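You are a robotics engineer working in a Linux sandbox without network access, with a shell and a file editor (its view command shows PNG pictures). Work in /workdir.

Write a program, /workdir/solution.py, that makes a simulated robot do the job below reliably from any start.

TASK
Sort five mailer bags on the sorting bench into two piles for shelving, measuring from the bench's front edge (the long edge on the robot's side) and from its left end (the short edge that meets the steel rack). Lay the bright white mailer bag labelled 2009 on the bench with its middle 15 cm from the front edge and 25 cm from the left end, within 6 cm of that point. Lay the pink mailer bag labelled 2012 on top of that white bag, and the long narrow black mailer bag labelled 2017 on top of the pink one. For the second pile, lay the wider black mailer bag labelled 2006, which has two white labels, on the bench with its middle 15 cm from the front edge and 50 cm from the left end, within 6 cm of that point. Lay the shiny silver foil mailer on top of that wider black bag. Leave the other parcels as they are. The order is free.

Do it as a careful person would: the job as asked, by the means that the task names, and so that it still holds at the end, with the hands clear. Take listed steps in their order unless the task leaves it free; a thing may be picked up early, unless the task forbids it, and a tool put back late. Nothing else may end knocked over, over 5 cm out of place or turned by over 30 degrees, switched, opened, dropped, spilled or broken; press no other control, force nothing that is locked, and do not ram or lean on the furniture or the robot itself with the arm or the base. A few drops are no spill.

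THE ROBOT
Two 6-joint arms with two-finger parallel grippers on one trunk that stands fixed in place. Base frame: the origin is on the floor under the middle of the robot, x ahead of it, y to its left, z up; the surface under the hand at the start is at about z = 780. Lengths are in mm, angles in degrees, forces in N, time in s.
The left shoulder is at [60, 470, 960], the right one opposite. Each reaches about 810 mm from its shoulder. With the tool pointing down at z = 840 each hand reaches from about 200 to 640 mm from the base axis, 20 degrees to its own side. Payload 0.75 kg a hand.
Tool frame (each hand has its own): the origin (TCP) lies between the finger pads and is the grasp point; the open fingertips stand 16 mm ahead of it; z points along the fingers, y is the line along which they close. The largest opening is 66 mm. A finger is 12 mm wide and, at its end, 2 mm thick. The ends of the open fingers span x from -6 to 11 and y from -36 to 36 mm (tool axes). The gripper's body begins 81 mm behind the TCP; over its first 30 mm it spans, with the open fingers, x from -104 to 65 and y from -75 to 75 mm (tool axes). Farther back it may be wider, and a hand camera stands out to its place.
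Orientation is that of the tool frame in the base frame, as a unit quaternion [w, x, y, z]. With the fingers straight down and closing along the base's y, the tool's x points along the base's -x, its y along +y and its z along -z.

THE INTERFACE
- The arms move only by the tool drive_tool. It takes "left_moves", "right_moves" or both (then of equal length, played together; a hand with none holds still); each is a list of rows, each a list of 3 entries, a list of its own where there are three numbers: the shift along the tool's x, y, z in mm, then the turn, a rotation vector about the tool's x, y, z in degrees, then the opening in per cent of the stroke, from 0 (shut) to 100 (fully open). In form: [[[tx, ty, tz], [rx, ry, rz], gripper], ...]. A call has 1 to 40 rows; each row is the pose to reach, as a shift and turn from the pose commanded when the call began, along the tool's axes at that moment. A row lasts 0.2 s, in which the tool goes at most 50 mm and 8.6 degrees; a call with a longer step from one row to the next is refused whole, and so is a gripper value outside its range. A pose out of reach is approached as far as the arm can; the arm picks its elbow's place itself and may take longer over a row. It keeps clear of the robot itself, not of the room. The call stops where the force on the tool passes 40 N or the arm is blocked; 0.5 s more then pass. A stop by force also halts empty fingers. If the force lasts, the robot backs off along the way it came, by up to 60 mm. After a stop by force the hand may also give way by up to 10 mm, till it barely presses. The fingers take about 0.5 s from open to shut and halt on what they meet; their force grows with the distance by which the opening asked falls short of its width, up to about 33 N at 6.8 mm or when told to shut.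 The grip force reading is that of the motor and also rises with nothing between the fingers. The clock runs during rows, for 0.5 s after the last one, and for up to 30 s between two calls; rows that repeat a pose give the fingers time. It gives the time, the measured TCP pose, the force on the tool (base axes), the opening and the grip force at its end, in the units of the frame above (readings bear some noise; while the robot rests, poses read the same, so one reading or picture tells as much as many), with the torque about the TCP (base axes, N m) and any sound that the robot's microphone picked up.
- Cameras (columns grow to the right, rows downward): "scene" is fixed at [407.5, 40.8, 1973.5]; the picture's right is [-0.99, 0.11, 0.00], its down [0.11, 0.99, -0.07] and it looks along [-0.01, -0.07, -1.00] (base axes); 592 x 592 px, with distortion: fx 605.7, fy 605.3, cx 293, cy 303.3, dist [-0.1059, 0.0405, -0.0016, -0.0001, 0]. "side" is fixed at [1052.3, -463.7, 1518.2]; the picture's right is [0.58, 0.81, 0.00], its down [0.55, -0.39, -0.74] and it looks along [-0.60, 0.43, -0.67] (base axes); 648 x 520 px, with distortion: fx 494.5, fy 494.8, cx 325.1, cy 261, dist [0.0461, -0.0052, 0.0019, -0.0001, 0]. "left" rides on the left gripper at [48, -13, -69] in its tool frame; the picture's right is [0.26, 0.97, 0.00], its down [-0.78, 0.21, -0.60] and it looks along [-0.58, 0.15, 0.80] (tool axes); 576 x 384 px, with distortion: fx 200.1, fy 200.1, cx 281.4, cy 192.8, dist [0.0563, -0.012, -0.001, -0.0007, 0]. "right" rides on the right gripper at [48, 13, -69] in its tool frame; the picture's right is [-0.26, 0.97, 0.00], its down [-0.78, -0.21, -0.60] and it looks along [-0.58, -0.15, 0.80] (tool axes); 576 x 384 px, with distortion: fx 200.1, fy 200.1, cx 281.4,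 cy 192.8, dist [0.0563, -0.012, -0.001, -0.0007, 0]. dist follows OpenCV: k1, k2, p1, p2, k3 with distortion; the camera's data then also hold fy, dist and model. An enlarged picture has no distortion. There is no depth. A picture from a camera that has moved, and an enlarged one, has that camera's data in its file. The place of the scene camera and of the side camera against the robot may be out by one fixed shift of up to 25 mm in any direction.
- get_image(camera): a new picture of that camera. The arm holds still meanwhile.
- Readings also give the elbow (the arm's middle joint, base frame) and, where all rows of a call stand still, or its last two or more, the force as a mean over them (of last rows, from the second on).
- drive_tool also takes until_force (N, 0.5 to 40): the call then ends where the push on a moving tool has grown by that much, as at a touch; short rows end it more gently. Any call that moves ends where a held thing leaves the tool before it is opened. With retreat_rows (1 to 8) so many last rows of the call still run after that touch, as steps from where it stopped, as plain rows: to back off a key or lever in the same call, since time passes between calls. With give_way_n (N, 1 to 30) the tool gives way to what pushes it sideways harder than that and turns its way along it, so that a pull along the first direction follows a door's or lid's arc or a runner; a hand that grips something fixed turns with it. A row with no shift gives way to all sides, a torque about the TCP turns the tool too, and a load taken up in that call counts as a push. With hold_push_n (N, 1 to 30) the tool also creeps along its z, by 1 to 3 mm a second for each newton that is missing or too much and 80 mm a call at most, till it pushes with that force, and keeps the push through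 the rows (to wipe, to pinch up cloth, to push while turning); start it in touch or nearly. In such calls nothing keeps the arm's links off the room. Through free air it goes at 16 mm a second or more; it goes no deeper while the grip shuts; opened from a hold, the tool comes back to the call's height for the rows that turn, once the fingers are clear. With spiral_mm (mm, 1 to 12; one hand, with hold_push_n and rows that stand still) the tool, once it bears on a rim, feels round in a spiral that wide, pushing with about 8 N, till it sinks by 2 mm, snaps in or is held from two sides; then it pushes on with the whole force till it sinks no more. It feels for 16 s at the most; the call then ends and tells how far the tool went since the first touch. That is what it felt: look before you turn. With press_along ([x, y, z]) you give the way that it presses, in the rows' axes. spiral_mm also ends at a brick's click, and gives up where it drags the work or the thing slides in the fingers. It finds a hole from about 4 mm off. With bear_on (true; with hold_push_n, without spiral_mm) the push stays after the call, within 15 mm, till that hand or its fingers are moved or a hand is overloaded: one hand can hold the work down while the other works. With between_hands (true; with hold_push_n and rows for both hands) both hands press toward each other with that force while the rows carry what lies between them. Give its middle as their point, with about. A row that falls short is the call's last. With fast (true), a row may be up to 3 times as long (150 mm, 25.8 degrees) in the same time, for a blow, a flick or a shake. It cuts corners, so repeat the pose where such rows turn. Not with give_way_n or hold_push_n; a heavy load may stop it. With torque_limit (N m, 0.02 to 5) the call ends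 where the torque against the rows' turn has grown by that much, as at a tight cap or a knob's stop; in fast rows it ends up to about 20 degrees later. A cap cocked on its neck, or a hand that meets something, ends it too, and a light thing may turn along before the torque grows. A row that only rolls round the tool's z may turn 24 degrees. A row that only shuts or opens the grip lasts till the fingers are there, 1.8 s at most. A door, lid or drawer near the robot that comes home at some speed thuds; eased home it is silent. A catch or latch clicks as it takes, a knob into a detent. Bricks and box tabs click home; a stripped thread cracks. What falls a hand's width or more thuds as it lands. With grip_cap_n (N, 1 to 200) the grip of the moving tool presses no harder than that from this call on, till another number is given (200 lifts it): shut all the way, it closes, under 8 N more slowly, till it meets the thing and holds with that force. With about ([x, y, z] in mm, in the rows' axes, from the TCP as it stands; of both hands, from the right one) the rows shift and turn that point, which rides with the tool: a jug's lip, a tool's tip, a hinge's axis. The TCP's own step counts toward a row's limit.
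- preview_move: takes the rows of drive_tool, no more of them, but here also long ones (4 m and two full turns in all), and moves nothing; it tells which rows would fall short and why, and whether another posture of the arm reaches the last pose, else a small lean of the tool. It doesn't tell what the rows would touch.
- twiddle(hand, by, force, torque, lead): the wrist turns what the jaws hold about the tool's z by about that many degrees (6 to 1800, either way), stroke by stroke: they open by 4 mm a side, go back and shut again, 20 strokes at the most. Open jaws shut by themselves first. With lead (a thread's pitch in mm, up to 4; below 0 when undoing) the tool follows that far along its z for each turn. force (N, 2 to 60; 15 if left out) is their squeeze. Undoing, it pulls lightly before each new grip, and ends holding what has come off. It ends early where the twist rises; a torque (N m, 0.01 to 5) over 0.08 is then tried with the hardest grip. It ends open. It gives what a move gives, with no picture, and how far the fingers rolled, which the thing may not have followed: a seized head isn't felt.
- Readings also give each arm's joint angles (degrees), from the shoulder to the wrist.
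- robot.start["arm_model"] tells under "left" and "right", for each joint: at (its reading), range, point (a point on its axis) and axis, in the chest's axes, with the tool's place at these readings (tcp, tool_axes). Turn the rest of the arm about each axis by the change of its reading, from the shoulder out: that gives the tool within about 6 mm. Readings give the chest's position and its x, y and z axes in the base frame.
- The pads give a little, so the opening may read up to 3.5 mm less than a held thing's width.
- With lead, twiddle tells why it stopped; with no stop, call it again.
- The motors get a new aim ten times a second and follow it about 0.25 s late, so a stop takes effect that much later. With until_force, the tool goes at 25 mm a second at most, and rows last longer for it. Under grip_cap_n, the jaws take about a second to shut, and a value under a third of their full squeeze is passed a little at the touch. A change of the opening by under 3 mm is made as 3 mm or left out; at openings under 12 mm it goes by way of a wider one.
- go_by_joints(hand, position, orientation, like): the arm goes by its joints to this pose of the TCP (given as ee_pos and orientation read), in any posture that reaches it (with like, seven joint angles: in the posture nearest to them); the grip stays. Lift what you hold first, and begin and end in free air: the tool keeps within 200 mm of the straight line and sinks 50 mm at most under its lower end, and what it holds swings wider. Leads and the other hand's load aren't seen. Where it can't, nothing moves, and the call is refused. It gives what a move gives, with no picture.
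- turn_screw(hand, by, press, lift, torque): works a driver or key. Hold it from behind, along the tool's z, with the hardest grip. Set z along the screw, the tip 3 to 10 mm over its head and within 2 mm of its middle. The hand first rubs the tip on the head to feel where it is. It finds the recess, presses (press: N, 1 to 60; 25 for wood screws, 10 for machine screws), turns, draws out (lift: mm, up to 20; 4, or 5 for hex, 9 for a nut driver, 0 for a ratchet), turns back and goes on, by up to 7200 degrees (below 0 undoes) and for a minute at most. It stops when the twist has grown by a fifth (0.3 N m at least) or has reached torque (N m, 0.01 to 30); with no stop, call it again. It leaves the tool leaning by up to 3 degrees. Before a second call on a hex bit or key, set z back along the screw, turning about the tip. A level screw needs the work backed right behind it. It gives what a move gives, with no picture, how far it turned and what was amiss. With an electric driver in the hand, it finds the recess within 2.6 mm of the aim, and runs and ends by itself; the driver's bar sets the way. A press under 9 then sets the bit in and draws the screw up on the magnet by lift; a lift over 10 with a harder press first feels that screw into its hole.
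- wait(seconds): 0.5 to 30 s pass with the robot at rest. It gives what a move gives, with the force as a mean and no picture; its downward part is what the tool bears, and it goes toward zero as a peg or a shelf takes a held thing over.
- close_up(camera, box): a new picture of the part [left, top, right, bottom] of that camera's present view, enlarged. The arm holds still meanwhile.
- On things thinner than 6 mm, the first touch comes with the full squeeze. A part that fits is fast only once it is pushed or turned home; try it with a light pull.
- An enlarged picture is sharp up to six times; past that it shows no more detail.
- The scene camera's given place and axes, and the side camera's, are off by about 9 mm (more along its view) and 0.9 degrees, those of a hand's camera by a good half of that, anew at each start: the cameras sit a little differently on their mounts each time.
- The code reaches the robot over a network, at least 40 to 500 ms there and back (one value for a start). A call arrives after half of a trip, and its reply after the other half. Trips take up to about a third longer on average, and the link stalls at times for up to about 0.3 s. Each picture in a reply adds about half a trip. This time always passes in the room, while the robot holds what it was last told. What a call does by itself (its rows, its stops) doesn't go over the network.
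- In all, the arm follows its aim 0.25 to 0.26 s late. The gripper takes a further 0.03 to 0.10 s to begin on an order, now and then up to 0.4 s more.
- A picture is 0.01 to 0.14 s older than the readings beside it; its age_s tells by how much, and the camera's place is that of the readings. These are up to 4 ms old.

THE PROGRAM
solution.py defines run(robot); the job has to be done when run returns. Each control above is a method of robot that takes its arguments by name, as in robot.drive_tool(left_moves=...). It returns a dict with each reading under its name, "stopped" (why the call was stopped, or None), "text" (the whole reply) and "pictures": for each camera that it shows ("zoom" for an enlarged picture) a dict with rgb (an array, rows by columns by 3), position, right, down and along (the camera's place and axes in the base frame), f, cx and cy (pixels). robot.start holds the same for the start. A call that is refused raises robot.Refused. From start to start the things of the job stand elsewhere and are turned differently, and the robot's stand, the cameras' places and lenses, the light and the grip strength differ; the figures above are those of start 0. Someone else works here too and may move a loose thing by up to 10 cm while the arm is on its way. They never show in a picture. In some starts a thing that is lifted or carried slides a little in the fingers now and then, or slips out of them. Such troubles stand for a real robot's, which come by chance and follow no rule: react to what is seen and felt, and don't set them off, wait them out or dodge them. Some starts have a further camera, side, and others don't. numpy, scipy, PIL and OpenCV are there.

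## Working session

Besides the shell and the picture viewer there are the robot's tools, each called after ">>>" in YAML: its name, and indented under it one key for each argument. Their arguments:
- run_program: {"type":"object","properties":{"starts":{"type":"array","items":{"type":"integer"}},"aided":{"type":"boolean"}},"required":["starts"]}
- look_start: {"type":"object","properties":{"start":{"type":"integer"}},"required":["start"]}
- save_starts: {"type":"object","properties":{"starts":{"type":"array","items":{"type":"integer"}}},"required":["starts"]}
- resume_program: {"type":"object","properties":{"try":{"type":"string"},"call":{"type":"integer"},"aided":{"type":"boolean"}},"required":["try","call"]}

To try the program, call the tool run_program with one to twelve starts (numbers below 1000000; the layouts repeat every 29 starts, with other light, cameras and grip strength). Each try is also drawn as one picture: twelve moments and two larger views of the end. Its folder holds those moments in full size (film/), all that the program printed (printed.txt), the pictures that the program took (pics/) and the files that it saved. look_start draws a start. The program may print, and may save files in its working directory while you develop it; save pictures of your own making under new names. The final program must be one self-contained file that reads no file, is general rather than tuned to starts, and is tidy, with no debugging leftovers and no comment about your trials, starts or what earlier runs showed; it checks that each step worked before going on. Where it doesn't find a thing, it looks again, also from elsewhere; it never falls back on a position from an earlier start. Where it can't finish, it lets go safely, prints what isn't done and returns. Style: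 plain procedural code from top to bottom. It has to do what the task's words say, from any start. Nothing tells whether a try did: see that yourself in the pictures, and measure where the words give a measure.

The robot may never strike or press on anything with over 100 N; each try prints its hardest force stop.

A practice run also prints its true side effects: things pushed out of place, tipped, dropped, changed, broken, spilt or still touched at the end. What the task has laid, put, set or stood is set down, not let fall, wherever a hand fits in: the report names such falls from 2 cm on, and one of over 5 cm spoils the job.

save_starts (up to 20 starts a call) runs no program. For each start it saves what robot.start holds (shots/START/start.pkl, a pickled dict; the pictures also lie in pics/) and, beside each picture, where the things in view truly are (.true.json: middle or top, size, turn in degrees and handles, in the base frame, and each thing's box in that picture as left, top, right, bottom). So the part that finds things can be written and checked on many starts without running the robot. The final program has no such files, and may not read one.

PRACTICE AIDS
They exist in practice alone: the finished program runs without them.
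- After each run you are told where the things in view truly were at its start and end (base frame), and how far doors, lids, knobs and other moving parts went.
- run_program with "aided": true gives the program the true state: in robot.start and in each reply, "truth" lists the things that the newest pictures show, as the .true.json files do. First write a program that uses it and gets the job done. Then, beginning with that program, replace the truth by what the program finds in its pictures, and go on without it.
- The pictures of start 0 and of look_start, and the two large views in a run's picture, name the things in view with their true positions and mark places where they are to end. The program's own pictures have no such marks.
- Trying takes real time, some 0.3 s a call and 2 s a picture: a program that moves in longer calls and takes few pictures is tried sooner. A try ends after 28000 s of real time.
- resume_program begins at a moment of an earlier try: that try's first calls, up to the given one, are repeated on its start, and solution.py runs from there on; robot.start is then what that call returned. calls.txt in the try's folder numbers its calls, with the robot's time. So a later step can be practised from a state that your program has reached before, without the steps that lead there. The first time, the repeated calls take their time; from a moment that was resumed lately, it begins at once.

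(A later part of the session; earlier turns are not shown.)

```bash
cd /workdir && ls && ls dev runs && cat -n dev/main.py | sed -n 1,330p
```

```text
dev
pics
runs
shots
solution.py
start0
dev:
common.py
corners.pkl
e1.py
e2.py
e3.py
e4.py
e5.py
lg.py
lib.py
m.png
m0.png
m1.png
m2.png
m3.png
main.py
mk.sh
mk2.sh
mv.py
rep5.py
sheet.png
sheet.py
tp.py
tv.py
v1.py
wrap.py
x1.py
x2.py
z.png

runs:
003_start0
004_start0
005_start0
006_start0
007_start0
008_start10
008_start13
008_start3
008_start4
009_start10
009_start12
009_start13
009_start15
009_start16
009_start23
009_start25
009_start27
009_start3
009_start4
009_start5
009_start9
010_start0
010_start1
010_start19
010_start24
010_start28
010_start3
010_start5
010_start8
011_start0
011_start12
011_start16
011_start19
011_start2
011_start24
011_start28
011_start3
011_start5
011_start8
012_start0
012_start12
012_start16
012_start19
012_start28
012_start3
012_start5
012_start8
     1	"""Sort five mailer bags on the bench into two piles.
     2	
     3	The scene camera finds the bench's edges and the bags. Each bag is pinched at
     4	its middle from above, carried and set down, and a new picture after every move
     5	decides what comes next. Lengths are in mm, angles in degrees.
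     6	"""
     7	import cv2
     8	import numpy as np
     9	from scipy.spatial.transform import Rotation
    10	
    11	# ---------------------------------------------------------------- the job
    12	
    13	BENCH_Z = 780.0
    14	BENCH_DEPTH = 750.0
    15	SEAM = 16.0                       # height of a lying bag's outline over what bears it
    16	
    17	# Outline and thickness of each bag, and what it is to lie on: another bag, or
    18	# a point on the bench (from the front edge, from the left end).
    19	BAGS = {
    20	    "white": dict(size=(212, 152), thick=42, on=(150, 250), title="white bag 2009"),
    21	    "pink": dict(size=(165, 132), thick=33, on="white", title="pink bag 2012"),
    22	    "long": dict(size=(230, 108), thick=38, on="pink", title="long black bag 2017"),
    23	    "wide": dict(size=(202, 162), thick=34, on=(150, 500), title="wide black bag 2006"),
    24	    "foil": dict(size=(190, 118), thick=30, on="wide", title="foil mailer"),
    25	}
    26	
    27	# How much a cell of each colour speaks for a bag's lying there.
    28	LOOKS = {
    29	    "white": dict(white=1.0, label=1.0, foil=0.2, other=0.1, bench=-1.0, black=-0.5, pink=-0.5, card=-1.0),
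    30	    "pink": dict(white=0.0, label=0.0, foil=0.0, other=-0.2, bench=-1.0, black=-0.5, pink=1.0, card=-1.0),
    31	    "long": dict(white=-0.1, label=-0.1, foil=-0.1, other=0.1, bench=-1.0, black=1.0, pink=-0.7, card=-1.0),
    32	    "wide": dict(white=0.5, label=0.5, foil=0.1, other=0.4, bench=-1.0, black=1.0, pink=-0.7, card=-1.0),
    33	    "foil": dict(white=0.2, label=0.1, foil=1.0, other=0.2, bench=-1.0, black=-0.5, pink=-0.7, card=-1.0),
    34	}
    35	COLOUR = {"white": "white", "pink": "pink", "long": "black", "wide": "black", "foil": "foil"}
    36	
    37	MOST_MOVES = 22
    38	
    39	# ---------------------------------------------------------------- the robot
    40	
    41	SHOULDER = {"left": np.array([60.0, 470.0, 960.0]), "right": np.array([60.0, -470.0, 960.0])}
    42	PARK = {"left": np.array([250.0, 640.0, 1020.0]), "right": np.array([250.0, -640.0, 1020.0])}
    43	UPPER_ARM, FOREARM, HAND, FINGERTIP = 306.0, 300.0, 200.0, 16.0
    44	STRETCH = 586.0                   # farthest comfortable place of the wrist from the shoulder
    45	EASY_REACH, FAR_REACH = 640.0, 715.0
    46	DOWN = np.diag([-1.0, 1.0, -1.0])
    47	UP = np.array([0.0, 0.0, 1.0])
    48	BODY = np.array([[x, y, z] for z in (-81.0, -125.0)
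    49	                 for x, y in ((-104, -35), (-104, 35), (-35, -75), (-35, 75), (65, -75), (65, 75))])
    50	
    51	# Top views cover this grid of base frame points.
    52	CELL = 3.0
    53	GRID = np.stack(np.meshgrid(np.arange(60, 1000, CELL), np.arange(-700, 700, CELL), indexing="ij"), -1)
    54	
    55	
    56	# ---------------------------------------------------------------- geometry
    57	
    58	def ramp(value, low, high):
    59	    return np.clip((value - low) / (high - low), 0.0, 1.0)
    60	
    61	
    62	def unit(angle):
    63	    return np.array([np.cos(np.radians(angle)), np.sin(np.radians(angle))])
    64	
    65	
    66	def fold(angle):
    67	    """The angle between two lines, from -90 to 90."""
    68	    return (angle + 90.0) % 180.0 - 90.0
    69	
    70	
    71	def turn(axis, angle):
    72	    return Rotation.from_euler(axis, angle, degrees=True).as_matrix()
    73	
    74	
    75	def tool_axes(yaw, lean=0.0):
    76	    """Fingers down, leaning out toward yaw, and closing level across it."""
    77	    return turn("z", yaw) @ turn("y", -lean) @ DOWN
    78	
    79	
    80	def heading(hand, xy):
    81	    return np.degrees(np.arctan2(xy[1] - SHOULDER[hand][1], xy[0] - SHOULDER[hand][0]))
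    82	
    83	
    84	def reach(hand, xy):
    85	    return np.linalg.norm(xy - SHOULDER[hand][:2], axis=-1)
    86	
    87	
    88	def comfortable(hand, position, axes):
    89	    """Whether the arm takes this pose without stretching out or straightening its wrist."""
    90	    wrist = position - HAND * axes[:, 2] - SHOULDER[hand]
    91	    span = np.linalg.norm(wrist)
    92	    if not 200.0 < span < STRETCH:
    93	        return False
    94	    rise = np.degrees(np.arcsin(wrist[2] / span))
    95	    bend = np.degrees(np.arccos((FOREARM ** 2 + span ** 2 - UPPER_ARM ** 2) / (2 * FOREARM * span)))
    96	    forearm = np.append(unit(np.degrees(np.arctan2(wrist[1], wrist[0]))) * unit(rise - bend)[0], unit(rise - bend)[1])
    97	    return forearm @ axes[:, 2] < np.cos(np.radians(18.0))
    98	
    99	
   100	def inside(points, middle, angle, size):
   101	    """How deep points lie within a rectangle (below 0: outside it)."""
   102	    offset = points - middle
   103	    return np.minimum(size[0] / 2 - np.abs(offset @ unit(angle)), size[1] / 2 - np.abs(offset @ unit(angle + 90)))
   104	
   105	
   106	def footprint(job, name, points=GRID):
   107	    bag = job["bags"][name]
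   108	    return inside(points, bag["at"], bag["angle"], BAGS[name]["size"])
   109	
   110	
   111	def on_bench(job, points):
   112	    """Distance of points from the bench's front edge and from its left end."""
   113	    offset = points - job["corner"]
   114	    return offset @ unit(job["angle"]), offset @ unit(job["angle"] - 90)
   115	
   116	
   117	# ---------------------------------------------------------------- moving
   118	
   119	def measured(job, hand):
   120	    w, x, y, z = job["reading"][hand + "_orientation"]
   121	    return np.array(job["reading"][hand + "_ee_pos"], float), Rotation.from_quat([x, y, z, w]).as_matrix()
   122	
   123	
   124	def glide(start, end, step=40.0, swing=7.0):
   125	    """Poses (position, axes, opening) that lead from start to end, easing in and out."""
   126	    spin = Rotation.from_matrix(start[1].T @ end[1]).as_rotvec()
   127	    rows = max(np.linalg.norm(end[0] - start[0]) / step, np.degrees(np.linalg.norm(spin)) / swing)
   128	    count = int(np.ceil(rows + 1.0))
   129	    weights = np.ones(count)
   130	    weights[[0, -1]] = 0.5
   131	    return [(start[0] + (end[0] - start[0]) * part, start[1] @ Rotation.from_rotvec(spin * part).as_matrix(), end[2])
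   132	            for part in np.cumsum(weights) / weights.sum()]
   133	
   134	
   135	def drive(job, hand, poses):
   136	    """Play poses on one hand. Gives why it was stopped, or None."""
   137	    for first in range(0, len(poses), 40):
   138	        part = poses[first:first + 40]
   139	        origin, axes, _ = job["aim"][hand]
   140	        rows = [[(axes.T @ (position - origin)).tolist(),
   141	                 Rotation.from_matrix(axes.T @ goal).as_rotvec(degrees=True).tolist(), float(opening)]
   142	                for position, goal, opening in part]
   143	        job["reading"] = job["robot"].drive_tool(**{hand + "_moves": rows})
   144	        job["aim"][hand] = part[-1]
   145	        if job["reading"]["stopped"]:
   146	            job["aim"][hand] = (*measured(job, hand), part[-1][2])
   147	            return job["reading"]["stopped"]
   148	    return None
   149	
   150	
   151	def go(job, hand, *stations, step=40.0):
   152	    poses = [job["aim"][hand]]
   153	    for station in stations:
   154	        poses += glide(poses[-1], station, step)
   155	    return drive(job, hand, poses[1:])
   156	
   157	
   158	def park(job, hand):
   159	    """Rise, open the fingers and take the hand out of the cameras' way."""
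   160	    home = (PARK[hand], tool_axes(heading(hand, PARK[hand])), 100)
   161	    for _ in range(3):
   162	        position, axes, opening = job["aim"][hand]
   163	        stations = [home]
   164	        if position[2] < 960:
   165	            inward = min(1.0, 500.0 / reach(hand, position[:2]))
   166	            xy = SHOULDER[hand][:2] + (position[:2] - SHOULDER[hand][:2]) * inward
   167	            stations.insert(0, (np.append(xy, 985.0), axes, opening))
   168	        if not go(job, hand, *stations, step=48.0):
   169	            break
   170	    x, y, z, w = Rotation.from_matrix(home[1]).as_quat()
   171	    try:
   172	        job["reading"] = job["robot"].go_by_joints(hand=hand, position=home[0].tolist(), orientation=[w, x, y, z],
   173	                                                   like=list(job["reading"][hand + "_joint angles"]))
   174	        job["aim"][hand] = home
   175	    except job["robot"].Refused:
   176	        job["aim"][hand] = (*measured(job, hand), 100)
   177	
   178	
   179	# ---------------------------------------------------------------- pictures
   180	
   181	def project(camera, points):
   182	    offset = np.asarray(points, float) - camera["position"]
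   183	    depth = np.maximum(offset @ camera["along"], 1.0)
   184	    x, y = offset @ camera["right"] / depth, offset @ camera["down"] / depth
   185	    if "dist" in camera:
   186	        k1, k2, p1, p2, k3 = camera["dist"]
   187	        r2 = np.minimum(x * x + y * y, 3.2)
   188	        k = 1 + k1 * r2 + k2 * r2 ** 2 + k3 * r2 ** 3
   189	        x, y = x * k + 2 * p1 * x * y + p2 * (r2 + 2 * x * x), y * k + p1 * (r2 + 2 * y * y) + 2 * p2 * x * y
   190	    return np.stack([camera["f"] * x + camera["cx"], camera.get("fy", camera["f"]) * y + camera["cy"]], -1)
   191	
   192	
   193	def along_sight(camera, points, z):
   194	    """Where the lines of sight through these points meet the level z."""
   195	    eye = np.asarray(camera["position"], float)
   196	    return eye[:2] + (points[..., :2] - eye[:2]) * (z - eye[2]) / np.minimum(points[..., 2:] - eye[2], -1.0)
   197	
   198	
   199	def top_view(camera, z, grid=GRID):
   200	    """The picture laid out on the level z, and which cells it shows."""
   201	    pixel = project(camera, np.dstack([grid, np.full(grid.shape[:2], z)])).astype(np.float32)
   202	    height, width = camera["rgb"].shape[:2]
   203	    seen = (pixel > 1).all(-1) & (pixel[..., 0] < width - 2) & (pixel[..., 1] < height - 2)
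   204	    rgb = cv2.GaussianBlur(camera["rgb"].astype(np.float32), (0, 0), 0.6)
   205	    return cv2.remap(rgb, pixel[..., 0], pixel[..., 1], cv2.INTER_LINEAR, borderMode=cv2.BORDER_REPLICATE), seen
   206	
   207	
   208	def blur(image, mm):
   209	    return cv2.GaussianBlur(image.astype(np.float32), (0, 0), mm / CELL)
   210	
   211	
   212	def sample(image, points):
   213	    cell = ((points - GRID[0, 0]) / CELL).astype(np.float32)
   214	    return cv2.remap(image.astype(np.float32), cell[..., 1], cell[..., 0], cv2.INTER_LINEAR)
   215	
   216	
   217	def take_picture(job, name):
   218	    camera = dict(job["robot"].get_image(camera=name)["pictures"][name])
   219	    camera["position"] = np.asarray(camera["position"], float) + job["shift"].get(name, 0.0)
   220	    return camera
   221	
   222	
   223	def behind_arms(job, camera):
   224	    """The cells of a top view that the arms hide."""
   225	    hidden = np.zeros(GRID.shape[:2], np.uint8)
   226	    ball = np.vstack([np.eye(3), -np.eye(3), np.array(np.meshgrid(*[[-0.6, 0.6]] * 3)).reshape(3, -1).T])
   227	    for hand in SHOULDER:
   228	        position, axes = measured(job, hand)
   229	        elbow, wrist = np.array(job["reading"][hand + "_elbow"], float), position - HAND * axes[:, 2]
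   230	        body = position + BODY @ axes.T
   231	        tips = position + np.array([[0, -36, FINGERTIP], [0, 36, FINGERTIP]]) @ axes.T
   232	        for ends, radius in ((body, 12), (np.vstack([body[2:], tips]), 12), ([position - 100 * axes[:, 2], wrist], 55),
   233	                             ([wrist, elbow], 55), ([elbow, SHOULDER[hand]], 70)):
   234	            points = (np.array(ends)[:, None] + radius * ball).reshape(-1, 3)
   235	            cells = (along_sight(camera, points, BENCH_Z + SEAM) - GRID[0, 0]) / CELL
   236	            cv2.fillConvexPoly(hidden, cv2.convexHull(np.clip(cells[:, ::-1], -5000, 5000).astype(np.int32)), 1)
   237	    return hidden > 0
   238	
   239	
   240	def find_bench(camera):
   241	    """The bench's front left corner, the direction of its depth, and how clear the edges are."""
   242	    rgb, seen = top_view(camera, BENCH_Z)
   243	    light = np.log(rgb.mean(-1) + 4)
   244	    middle = seen & (np.abs(GRID[..., 0] - 520) < 220) & (np.abs(GRID[..., 1]) < 280)
   245	    if not middle.any():
   246	        return None, None, 0.0
   247	    light -= np.percentile(light[middle], 60)
   248	
   249	    def best_edge(origin, inward, along, offsets, span):
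   250	        points = origin + offsets[:, None, None] * inward + span[None, :, None] * along
   251	        within, beyond = sample(light, points + 4 * inward), sample(light, points - 4 * inward)
   252	        step = 0.7 * ramp(np.abs(within - beyond), 0, 0.25) + 0.3 * ramp(within - beyond, 0, 0.8)
   253	        like_bench = ramp(np.maximum(np.abs(sample(light, points + 15 * inward)), np.abs(within)), 0.6, 0.3)
   254	        score = (step * like_bench * np.where(within > beyond, 1.0, 0.5) * (sample(seen, points) > 0.99)).mean(1)
   255	        score = np.convolve(score, np.hanning(7) / 3, "same")
   256	        return score.max(), offsets[score.argmax()]
   257	
   258	    front_score, front, angle = max(
   259	        (*best_edge(np.zeros(2), unit(a), unit(a + 90), np.arange(100.0, 400), np.arange(-450.0, 300, 6)), a)
   260	        for a in np.arange(-12, 12.1, 0.5))
   261	    end_score, end = max(
   262	        best_edge(front * unit(angle), unit(angle + a - 90), unit(angle + a), np.arange(-650.0, -150),
   263	                  np.arange(10.0, BENCH_DEPTH - 40, 6)) for a in (-1.0, -0.5, 0.0, 0.5, 1.0))
   264	    return front * unit(angle) + end * unit(angle - 90), angle, min(front_score, end_score)
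   265	
   266	
   267	def colours(job, camera, hidden):
   268	    """For each colour, how far each cell of the top view has it, judged against the bare bench."""
   269	    rgb, seen = top_view(camera, BENCH_Z + SEAM)
   270	    seen &= ~hidden
   271	    logs = np.log(rgb + 4)
   272	    tone = np.dstack([logs.mean(-1), logs[..., 0] - logs[..., 1], logs[..., :2].mean(-1) - logs[..., 2]])
   273	    rough = np.sqrt(blur((tone[..., 0] - blur(tone[..., 0], 6)) ** 2, 8))
   274	    grain = np.sqrt(blur((tone[..., 0] - blur(tone[..., 0], 3)) ** 2, 4))
   275	    depth, across = on_bench(job, GRID)
   276	    bench = seen & (depth > 10) & (depth < BENCH_DEPTH - 30) & (across > 10)
   277	    plain = bench & (rough <= np.percentile(rough[bench], 45))
   278	
   279	    smooth = blur(tone, 4)
   280	    x, y = (GRID[..., 0] - 550) / 400, GRID[..., 1] / 600
   281	    terms = np.dstack([np.ones_like(x), x, y, x * x, x * y, y * y])
   282	    bare = np.median(smooth[plain], 0)
   283	    for tolerance in (0.3, 0.15, 0.1, 0.07):
   284	        error = np.abs(smooth - bare)
   285	        good = plain & (error[..., 0] < tolerance) & (error[..., 1:].max(-1) < 0.03)
   286	        rows = terms[good]
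   287	        bare = terms @ np.linalg.solve(rows.T @ rows + np.diag([1e-6] + [20.0] * 5), rows.T @ smooth[good])
   288	
   289	    tone -= bare
   290	    light, red, yellow = blur(tone[..., 0], 2), blur(tone[..., 1], 3), blur(tone[..., 2], 3)
   291	    dusky = ramp(blur(tone[..., 0], 8), 0.02, -0.12)
   292	    tests = {
   293	        "black": ramp(light, -0.95, -1.35),
   294	        "card": np.maximum(ramp(yellow - red, 0.08, 0.16) * ramp(red, 0.12, 0.2), ramp(red, 0.5, 0.6)),
   295	        "pink": ramp(red, 0.10, 0.18),
   296	        "foil": ramp(yellow, 0.035, 0.06) * np.maximum(dusky, ramp(yellow, 0.07, 0.1)) * ramp(rough, 0.03, 0.06),
   297	        "white": ramp(yellow, 0.015, 0.035) * ramp(light, -0.45, -0.25)
   298	        * np.maximum(ramp(light, 0.0, 0.1), ramp(rough, 0.015, 0.035)),
   299	        "label": ramp(light, 0.08, 0.16) * np.maximum(ramp(light, 0.15, 0.25), ramp(rough, 0.015, 0.035)),
   300	        "bench": ramp(light, -0.7, -0.4) * ramp(np.abs(yellow), 0.06, 0.04) * ramp(grain, 0.08, 0.04),
   301	        "other": 1.0,
   302	    }
   303	    rest, shares = seen.astype(np.float32), {}
   304	    for colour, test in tests.items():
   305	        shares[colour] = rest * test
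   306	        rest = rest - shares[colour]
   307	    return shares
   308	
   309	
   310	def match(image, angle, size, rim=0.0):
   311	    """For each cell, the sum of image over a rectangle around it (or its rim), per rectangle's area."""
   312	    half = int(np.hypot(*size) / 2 / CELL + 1.5 * rim / CELL) + 2
   313	    cells = np.stack(np.meshgrid(*[np.arange(-half, half + 1) * CELL] * 2, indexing="ij"), -1)
   314	    depth = inside(cells, np.zeros(2), angle, size)
   315	    shape = ramp(depth, -5, -9) * ramp(depth, -rim - 4, -rim) if rim else ramp(depth, -4, 4)
   316	    total = cv2.filter2D(image.astype(np.float32), -1, shape.astype(np.float32), borderType=cv2.BORDER_CONSTANT)
   317	    return total * CELL ** 2 / (size[0] * size[1])
   318	
   319	
   320	def bearing_height(job, name, xy):
   321	    """The height over the bench of what bears a bag whose middle is at xy."""
   322	    lower = job["order"][:job["order"].index(name)]
   323	    return max([0.0] + [(job["bags"][other]["level"] + BAGS[other]["thick"]) * ramp(footprint(job, other, xy), -25, 25)
   324	                        for other in lower if other in job["bags"]])
   325	
   326	
   327	def fit_bag(job, camera, shares, name, free):
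   328	    """The outline that fits best in the top view: its middle and angle, its score, and the share of it seen."""
   329	    known = job["bags"].get(name)
   330	    level = known["level"] if known else 0.0
```

```bash
cd /workdir && cat -n dev/main.py | sed -n 330,700p
```

```text
   330	    level = known["level"] if known else 0.0
   331	    eye = camera["position"][2] - BENCH_Z - SEAM
   332	    size = np.array(BAGS[name]["size"]) * eye / (eye - level)
   333	    depth, across = on_bench(job, GRID)
   334	    beside = (depth < -5) | (across < -5)
   335	    support = sum(weight * shares[colour] for colour, weight in LOOKS[name].items()) * free
   336	    support[beside] = np.minimum(support[beside], 0.0) - 0.2
   337	    spill = shares[COLOUR[name]] * free * ~beside
   338	    nearest = np.minimum(*[reach(hand, GRID) for hand in SHOULDER])
   339	    prior = -ramp(nearest, 760, 860) - ramp(np.minimum(depth, across), 20, 0)
   340	    away = np.inf
   341	    if known:
   342	        expected = along_sight(camera, np.append(known["at"], BENCH_Z + SEAM + level), BENCH_Z + SEAM)
   343	        away = np.linalg.norm(GRID - expected, axis=-1)
   344	        prior -= 0.04 * ramp(away, 0, 60) + 0.15 * ramp(away, 60, 400)
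   345	    if name == "wide":
   346	        # Its two labels tell it from other dark things.
   347	        labels = match(shares["white"] + shares["label"], 0, (130, 130))
   348	        prior -= 0.6 * ramp(labels, 0.2, 0.05) * ramp(away, 60, 150)
   349	
   350	    def attempt(angle):
   351	        score = blur(match(support, angle, size) - 1.2 * match(spill, angle, size, 22.0), 4)
   352	        bias = -0.02 * ramp(abs(fold(angle - known["angle"])), 0, 30) if known else 0.0
   353	        cell = np.unravel_index((score + prior).argmax(), score.shape)
   354	        return score[cell] + prior[cell] + bias, angle, cell, score[cell]
   355	
   356	    coarse = max(attempt(angle) for angle in range(-90, 90, 12))[1]
   357	    _, angle, cell, score = max(attempt(coarse + change) for change in (-8, -4, 0, 4, 8))
   358	    outline = inside(GRID, GRID[cell], angle, size)
   359	    shown = (sum(shares.values()) * free)[outline > 0].mean()
   360	    return dict(middle=GRID[cell], angle=float(angle), score=float(score), shown=float(shown), outline=outline)
   361	
   362	
   363	def survey(job, camera, names=None):
   364	    """Bring the bags' places up to date from a picture. Gives the bags that it does not bear out."""
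   365	    shares = colours(job, camera, behind_arms(job, camera))
   366	    free = np.ones(GRID.shape[:2], np.float32)
   367	    fits, doubtful = {}, []
   368	    for name in reversed(job["order"]):
   369	        if names and name not in names:
   370	            continue
   371	        fit = fit_bag(job, camera, shares, name, free)
   372	        if fit["score"] > 0.4 * fit["shown"] - (0.15 if name in job["bags"] else -0.05):
   373	            fits[name] = fit
   374	            free = free * ramp(fit["outline"], -2, -6)
   375	        else:
   376	            doubtful.append(name)
   377	    for name in job["order"]:
   378	        if name in fits:
   379	            seen_at = np.append(fits[name]["middle"], BENCH_Z + SEAM)
   380	            level = job["bags"].get(name, {}).get("level", 0.0)
   381	            for _ in range(4):
   382	                level = bearing_height(job, name, along_sight(camera, seen_at, BENCH_Z + SEAM + level))
   383	            job["bags"][name] = dict(at=along_sight(camera, seen_at, BENCH_Z + SEAM + level), level=level,
   384	                                     angle=fits[name]["angle"], score=fits[name]["score"], shown=fits[name]["shown"])
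   385	    if names is None:
   386	        job["clutter"] = blur((1.0 - shares["bench"]) * free, 6) > 0.6
   387	    return doubtful
   388	
   389	
   390	# ---------------------------------------------------------------- camera to hand
   391	
   392	def fingertip_offset(job, hand, spot):
   393	    """Show the fingers to the scene camera, open and shut. Gives their true place less the place seen."""
   394	    axes = tool_axes(job["angle"], 58.0)
   395	    position = np.append(spot, BENCH_Z + 110.0)
   396	    if go(job, hand, (position + 90 * UP, tool_axes(job["angle"], 30.0), 100), (position, axes, 100)):
   397	        return None
   398	    scene = job["robot"].start["pictures"]["scene"]
   399	    corners = project(scene, position + np.array([[x, y, 0.0] for x in (-90, 90) for y in (-90, 90)]))
   400	    height, width = scene["rgb"].shape[:2]
   401	    box = np.clip([*corners.min(0), *corners.max(0)], 0, [width, height] * 2).astype(int).tolist()
   402	    views = []
   403	    for opening in (100, 0):
   404	        drive(job, hand, [(position, axes, opening)] * 3)
   405	        views.append(job["robot"].close_up(camera="scene", box=box)["pictures"]["zoom"])
   406	    position, axes = measured(job, hand)
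   407	    tip = position + FINGERTIP * axes[:, 2]
   408	
   409	    grid = tip[:2] + np.stack(np.meshgrid(*[np.arange(-80.0, 80.0)] * 2, indexing="ij"), -1)
   410	    (wide, seen), (shut, _) = [top_view(view, tip[2], grid) for view in views]
   411	    darker = cv2.GaussianBlur(np.log(wide.mean(-1) + 4) - np.log(shut.mean(-1) + 4), (0, 0), 0.8) > 0.35
   412	    count, labels, stats, _ = cv2.connectedComponentsWithStats((darker & seen).astype(np.uint8))
   413	    if count < 2 or stats[1:, cv2.CC_STAT_AREA].max() < 150:
   414	        return None
   415	    fingers = grid[labels == 1 + stats[1:, cv2.CC_STAT_AREA].argmax()]
   416	    forward = tip[:2] - along_sight(scene, tip - 30 * axes[:, 2], tip[2])
   417	    ahead = fingers @ forward / np.linalg.norm(forward)
   418	    offset = tip[:2] - fingers[ahead > ahead.max() - 4].mean(0)
   419	    return offset if np.linalg.norm(offset) < 70 else None
   420	
   421	
   422	def calibrate(job):
   423	    """Correct the scene camera's place by where it sees the fingertips."""
   424	    depth, across = on_bench(job, GRID)
   425	    taken = job["clutter"] | (depth < 0) | (across < 0)
   426	    for name in job["bags"]:
   427	        taken |= footprint(job, name) > 0
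   428	    room = cv2.distanceTransform((~taken).astype(np.uint8), cv2.DIST_L2, 3) * CELL
   429	    offsets = []
   430	    for hand in SHOULDER:
   431	        aside = np.abs(GRID[..., 1] - SHOULDER[hand][1])
   432	        merit = np.minimum(room, 110) - np.abs(GRID[..., 0] - 430) * 0.3 - np.abs(aside - 400) * 0.3
   433	        offset = fingertip_offset(job, hand, GRID[np.unravel_index(merit.argmax(), merit.shape)])
   434	        park(job, hand)
   435	        if offset is not None:
   436	            offsets.append(offset)
   437	    if offsets:
   438	        job["shift"]["scene"] = np.append(np.mean(offsets, 0), 0.0)
   439	        job["corner"] = job["corner"] + job["shift"]["scene"][:2]
   440	        for bag in job["bags"].values():
   441	            bag["at"] = bag["at"] + job["shift"]["scene"][:2]
   442	    return offsets
   443	
   444	
   445	# ---------------------------------------------------------------- moving a bag
   446	
   447	def sag(hand, xy):
   448	    """How far the soft arm stays under its aim when it lifts a bag."""
   449	    return np.interp(reach(hand, xy), (360, 690), (15, 45))
   450	
   451	
   452	def plan_move(job, hand, name, goal, angle, level):
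   453	    """Choose the pinch point, the hand's yaw and lean, and the turn on the way. None if out of reach."""
   454	    bag = job["bags"][name]
   455	    inward = -unit(heading(hand, bag["at"]))
   456	    wish = fold(angle - bag["angle"])
   457	    options = []
   458	    for lean in range(0, 46, 3):
   459	        for yaw in heading(hand, bag["at"]) + np.arange(-60, 61, 10):
   460	            for spin in {wish, wish - 180 * np.sign(wish), 0.7 * wish, 0.4 * wish, 0.0}:
   461	                twist = abs(yaw + spin - heading(hand, goal))
   462	                if twist < 130:
   463	                    cost = lean + 0.4 * abs(fold(wish - spin)) + 0.05 * abs(spin) + 0.04 * twist
   464	                    options.append((cost + 0.08 * abs(yaw - heading(hand, bag["at"])), lean, yaw, spin))
   465	    best = None
   466	    for cost, lean, yaw, spin in sorted(options):
   467	        if best and cost >= best["cost"]:
   468	            break
   469	        axes = tool_axes(yaw, lean)
   470	        for pull in (0, 12, 25, 45, 70, 90):
   471	            pinch = bag["at"] + pull * inward
   472	            # The gripper's body has to stay clear of the rack at the bench's left end.
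   473	            depth, across = on_bench(job, pinch + (BODY @ axes.T)[:, :2])
   474	            if depth.max() > 280:
   475	                pinch = pinch + max(0.0, 12.0 - across.min()) * unit(job["angle"] - 90)
   476	            off_middle = np.linalg.norm(pinch - bag["at"])
   477	            place = goal + turn("z", spin)[:2, :2] @ (pinch - bag["at"])
   478	            if (footprint(job, name, pinch) > 20
   479	                    and comfortable(hand, np.append(pinch, BENCH_Z + bag["level"] + 8), axes)
   480	                    and comfortable(hand, np.append(place, BENCH_Z + level + 25), tool_axes(yaw + spin, lean))
   481	                    and comfortable(hand, np.append(place, BENCH_Z + level + 90), tool_axes(yaw + spin, lean))):
   482	                cost += 0.7 * off_middle + 1.5 * max(0, lean - 33)
   483	                if not best or cost < best["cost"]:
   484	                    best = dict(cost=cost, pinch=pinch, place=place, yaw=yaw, lean=lean, spin=spin)
   485	                break
   486	    return best
   487	
   488	
   489	def within_reach(hand, position, axes):
   490	    """The position, drawn toward the shoulder as far as the arm needs."""
   491	    wrist = position - HAND * axes[:, 2] - SHOULDER[hand]
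   492	    most = np.sqrt(max(STRETCH ** 2 - wrist[2] ** 2, 0.0))
   493	    return position - np.append(wrist[:2], 0.0) * max(0.0, 1.0 - most / np.linalg.norm(wrist[:2]))
   494	
   495	
   496	def height_on_the_way(job, name, start, end):
   497	    """The top of the highest other bag that this one passes over."""
   498	    highest = 0.0
   499	    for other, bag in job["bags"].items():
   500	        outline = GRID[footprint(job, other) > 8][::5]
   501	        for part in np.linspace(0, 1, 9):
   502	            middle = start[0] + (end[0] - start[0]) * part
   503	            if other != name and (inside(outline, middle, start[1] + (end[1] - start[1]) * part,
   504	                                         BAGS[name]["size"]) > 0).any():
   505	                highest = max(highest, bag["level"] + BAGS[other]["thick"] + 6)
   506	    return highest
   507	
   508	
   509	def move_bag(job, hand, name, goal, angle, level):
   510	    """Pinch a bag, carry it to goal and set it down on what stands level high there. True if it was set down."""
   511	    plan = plan_move(job, hand, name, goal, angle, level)
   512	    if plan is None:
   513	        return False
   514	
   515	    # Stop short of the bag, where the camera still sees it, and look once more.
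   516	    bag = job["bags"][name]
   517	    short = plan["pinch"] - 150 * unit(heading(hand, plan["pinch"]))
   518	    short = short + unit(heading(hand, short)) * max(0.0, 230 - reach(hand, short))
   519	    high = max([other["level"] for other in job["bags"].values()]) + 50
   520	    watch = np.append(short, BENCH_Z + high + 95)
   521	    if go(job, hand, (watch, tool_axes(plan["yaw"], plan["lean"] / 2), 100), step=48.0):
   522	        return False
   523	    survey(job, take_picture(job, "scene"), [name])
   524	    if np.linalg.norm(job["bags"][name]["at"] - bag["at"]) > 20:
   525	        return False
   526	    job["bags"][name] = bag
   527	
   528	    # Press the open fingers into the bag's middle.
   529	    axes = tool_axes(plan["yaw"], plan["lean"])
   530	    tip = FINGERTIP * -axes[2, 2]
   531	    sink = np.interp(reach(hand, plan["pinch"]), (330, 560), (5, 10))
   532	    pressed = np.append(plan["pinch"], BENCH_Z + tip + 0.8 * bag["level"] - sink)
   533	    above = np.append(plan["pinch"], BENCH_Z + tip + bag["level"] + 85)
   534	    above = (within_reach(hand, above, axes), axes, 100)
   535	    stop = drive(job, hand, glide(job["aim"][hand], above) + [above] + glide(above, (pressed, axes, 100), 20.0))
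   536	    if stop and measured(job, hand)[0][2] > pressed[2] + 25:
   537	        return False
   538	
   539	    # Shut, lift, carry and lower in one go, before the film creeps out of the fingers.
   540	    pressed = job["aim"][hand][0]
   541	    end_axes = tool_axes(plan["yaw"] + plan["spin"], plan["lean"])
   542	    over = height_on_the_way(job, name, (bag["at"], bag["angle"]), (goal, bag["angle"] + plan["spin"]))
   543	    carry = BENCH_Z + tip + (over + 38 if over else 22)
   544	    lifted = (within_reach(hand, np.append(plan["pinch"], carry + sag(hand, plan["pinch"])), axes), axes, 0)
   545	    arrived = (within_reach(hand, np.append(plan["place"], carry + sag(hand, plan["place"])), end_axes), end_axes, 0)
   546	    lowered = (np.append(plan["place"], BENCH_Z + tip + level + 6), end_axes, 0)
   547	    poses = [(pressed + 0.3 * (row % 2) * UP, axes, 0) for row in range(3)]
   548	    poses += glide(poses[-1], lifted) + glide(lifted, arrived) + glide(arrived, lowered, 30.0)
   549	    stop = drive(job, hand, poses)
   550	    held = not stop and job["reading"][hand + "_opening"] > 0.1
   551	
   552	    # What is known of the bag now; the next picture will tell more.
   553	    job["order"] = [other for other in job["order"] if other != name] + [name]
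   554	    job["bags"][name] = dict(at=goal if held else measured(job, hand)[0][:2], level=level if held else 0.0,
   555	                             angle=bag["angle"] + plan["spin"])
   556	    job["set_down"][name] = held
   557	
   558	    position, axes, _ = job["aim"][hand]
   559	    poses = [(position + 0.3 * (row % 2) * UP, axes, 60) for row in range(3)]
   560	    drive(job, hand, poses + glide(poses[-1], (position - 40 * axes[:, 2] + 45 * UP, axes, 60), 25.0))
   561	    return held
   562	
   563	
   564	# ---------------------------------------------------------------- what to do next
   565	
   566	def destination(job, name):
   567	    """Where a bag is to lie: its middle, its angle and the height of what bears it."""
   568	    base = BAGS[name]["on"]
   569	    if base in BAGS:
   570	        below = job["bags"][base]
   571	        return below["at"], below["angle"], below["level"] + BAGS[base]["thick"]
   572	    square = job["angle"] + 90 * np.round((job["bags"][name]["angle"] - job["angle"]) / 90)
   573	    return job["corner"] + base[0] * unit(job["angle"]) + base[1] * unit(job["angle"] - 90), square, 0.0
   574	
   575	
   576	def overlap(job, name, middle, angle, other):
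   577	    """The area in mm2 that a bag lying at middle shares with another bag."""
   578	    shared = (inside(GRID, middle, angle, BAGS[name]["size"]) > 5) & (footprint(job, other) > 5)
   579	    return shared.sum() * CELL ** 2
   580	
   581	
   582	def lying_on(job, name):
   583	    """The bags that lie on this one, the topmost last."""
   584	    bag = job["bags"][name]
   585	    later = job["order"][job["order"].index(name) + 1:]
   586	    return [other for other in later if other in job["bags"] and overlap(job, name, bag["at"], bag["angle"], other) > 1500]
   587	
   588	
   589	def under(name):
   590	    """The bags that belong under this one."""
   591	    base = BAGS[name]["on"]
   592	    return under(base) + [base] if base in BAGS else []
   593	
   594	
   595	def in_place(job, name):
   596	    base = BAGS[name]["on"]
   597	    if not job["set_down"].get(name) or any(other not in job["bags"] for other in under(name) + [name]):
   598	        return False
   599	    if base in BAGS and name not in lying_on(job, base):
   600	        return False
   601	    settled = bool(lying_on(job, name)) or job["tries"][name] >= 3
   602	    return np.linalg.norm(job["bags"][name]["at"] - destination(job, name)[0]) < (45 if settled else 28)
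   603	
   604	
   605	def free_spot(job, name, hand, next_hand):
   606	    """A bare place on the bench for a bag that hand brings and next_hand fetches."""
   607	    bag = job["bags"][name]
   608	    depth, across = on_bench(job, GRID)
   609	    taken = job["clutter"] | (depth < 0) | (across < 30)
   610	    wanted = np.zeros_like(taken)
   611	    for other in job["bags"]:
   612	        if other != name:
   613	            taken |= footprint(job, other) > 0
   614	        if BAGS[other]["on"] not in BAGS and not in_place(job, other):
   615	            wanted |= inside(GRID, *destination(job, other)[:2], BAGS[other]["size"]) > 0
   616	    options = []
   617	    for angle in (bag["angle"], job["angle"], job["angle"] + 90):
   618	        size = np.array(BAGS[name]["size"]) + 30.0
   619	        cost = (3000 * match(taken, angle, size) + job["keep_clear"] * match(wanted, angle, size)
   620	                + 0.5 * abs(fold(angle - bag["angle"])) + 0.1 * np.linalg.norm(GRID - bag["at"], axis=-1)
   621	                + np.maximum(reach(hand, GRID) - 600, 0) + np.maximum(reach(next_hand, GRID) - 590, 0)
   622	                + 5 * np.maximum(np.maximum(reach(hand, GRID), reach(next_hand, GRID)) - 690, 0)
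   623	                + 5 * np.maximum(np.maximum(300 - reach(hand, GRID), 300 - reach(next_hand, GRID)), 0))
   624	        cell = np.unravel_index(cost.argmin(), cost.shape)
   625	        options.append((cost[cell], angle, cell))
   626	    _, angle, cell = min(options)
   627	    return GRID[cell], angle, 0.0
   628	
   629	
   630	def next_move(job, name):
   631	    """The move (hand, bag, middle, angle, level) that brings this bag nearer to its place."""
   632	    goal, angle, level = destination(job, name)
   633	    in_the_way = lying_on(job, name) + [other for other in job["order"] if other in job["bags"]
   634	                                        and other not in under(name) + [name]
   635	                                        and overlap(job, name, goal, angle, other) > 300]
   636	    if in_the_way:
   637	        name = max(in_the_way, key=job["order"].index)
   638	        while lying_on(job, name):
   639	            name = lying_on(job, name)[-1]
   640	    at = job["bags"][name]["at"]
   641	    fetcher = min(SHOULDER, key=lambda hand: reach(hand, at))
   642	    if in_the_way:
   643	        job["keep_clear"] = 3000
   644	        return (fetcher, name, *free_spot(job, name, fetcher, fetcher))
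   645	    layers = [hand for hand in SHOULDER if reach(hand, goal) < EASY_REACH] or list(SHOULDER)
   646	    layer = min(layers, key=lambda hand: max(reach(hand, at), reach(hand, goal)))
   647	    if reach(layer, at) < FAR_REACH:
   648	        return layer, name, goal, angle, level
   649	    job["keep_clear"] = 0
   650	    return (fetcher, name, *free_spot(job, name, fetcher, layer))
   651	
   652	
   653	def run(robot):
   654	    job = dict(robot=robot, reading=robot.start, aim={}, shift={}, bags={}, set_down={},
   655	               order=list(BAGS), tries=dict.fromkeys(BAGS, 0))
   656	    for hand in SHOULDER:
   657	        job["aim"][hand] = (*measured(job, hand), 100)
   658	    for hand in SHOULDER:
   659	        park(job, hand)
   660	
   661	    camera = take_picture(job, "scene")
   662	    job["corner"], job["angle"], clear = find_bench(camera)
   663	    survey(job, camera)
   664	    calibrate(job)
   665	
   666	    for _ in range(MOST_MOVES):
   667	        doubtful = survey(job, take_picture(job, "scene"))
   668	        pending = [name for name in BAGS if not in_place(job, name)]
   669	        if not pending:
   670	            print("Both piles are laid.")
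   671	            return
   672	        hand, name, goal, angle, level = next_move(job, pending[0])
   673	        job["tries"][name] += name == pending[0]
   674	        move_bag(job, hand, name, goal, angle, level)
   675	        park(job, hand)
   676	    print("Not done:", pending)
```

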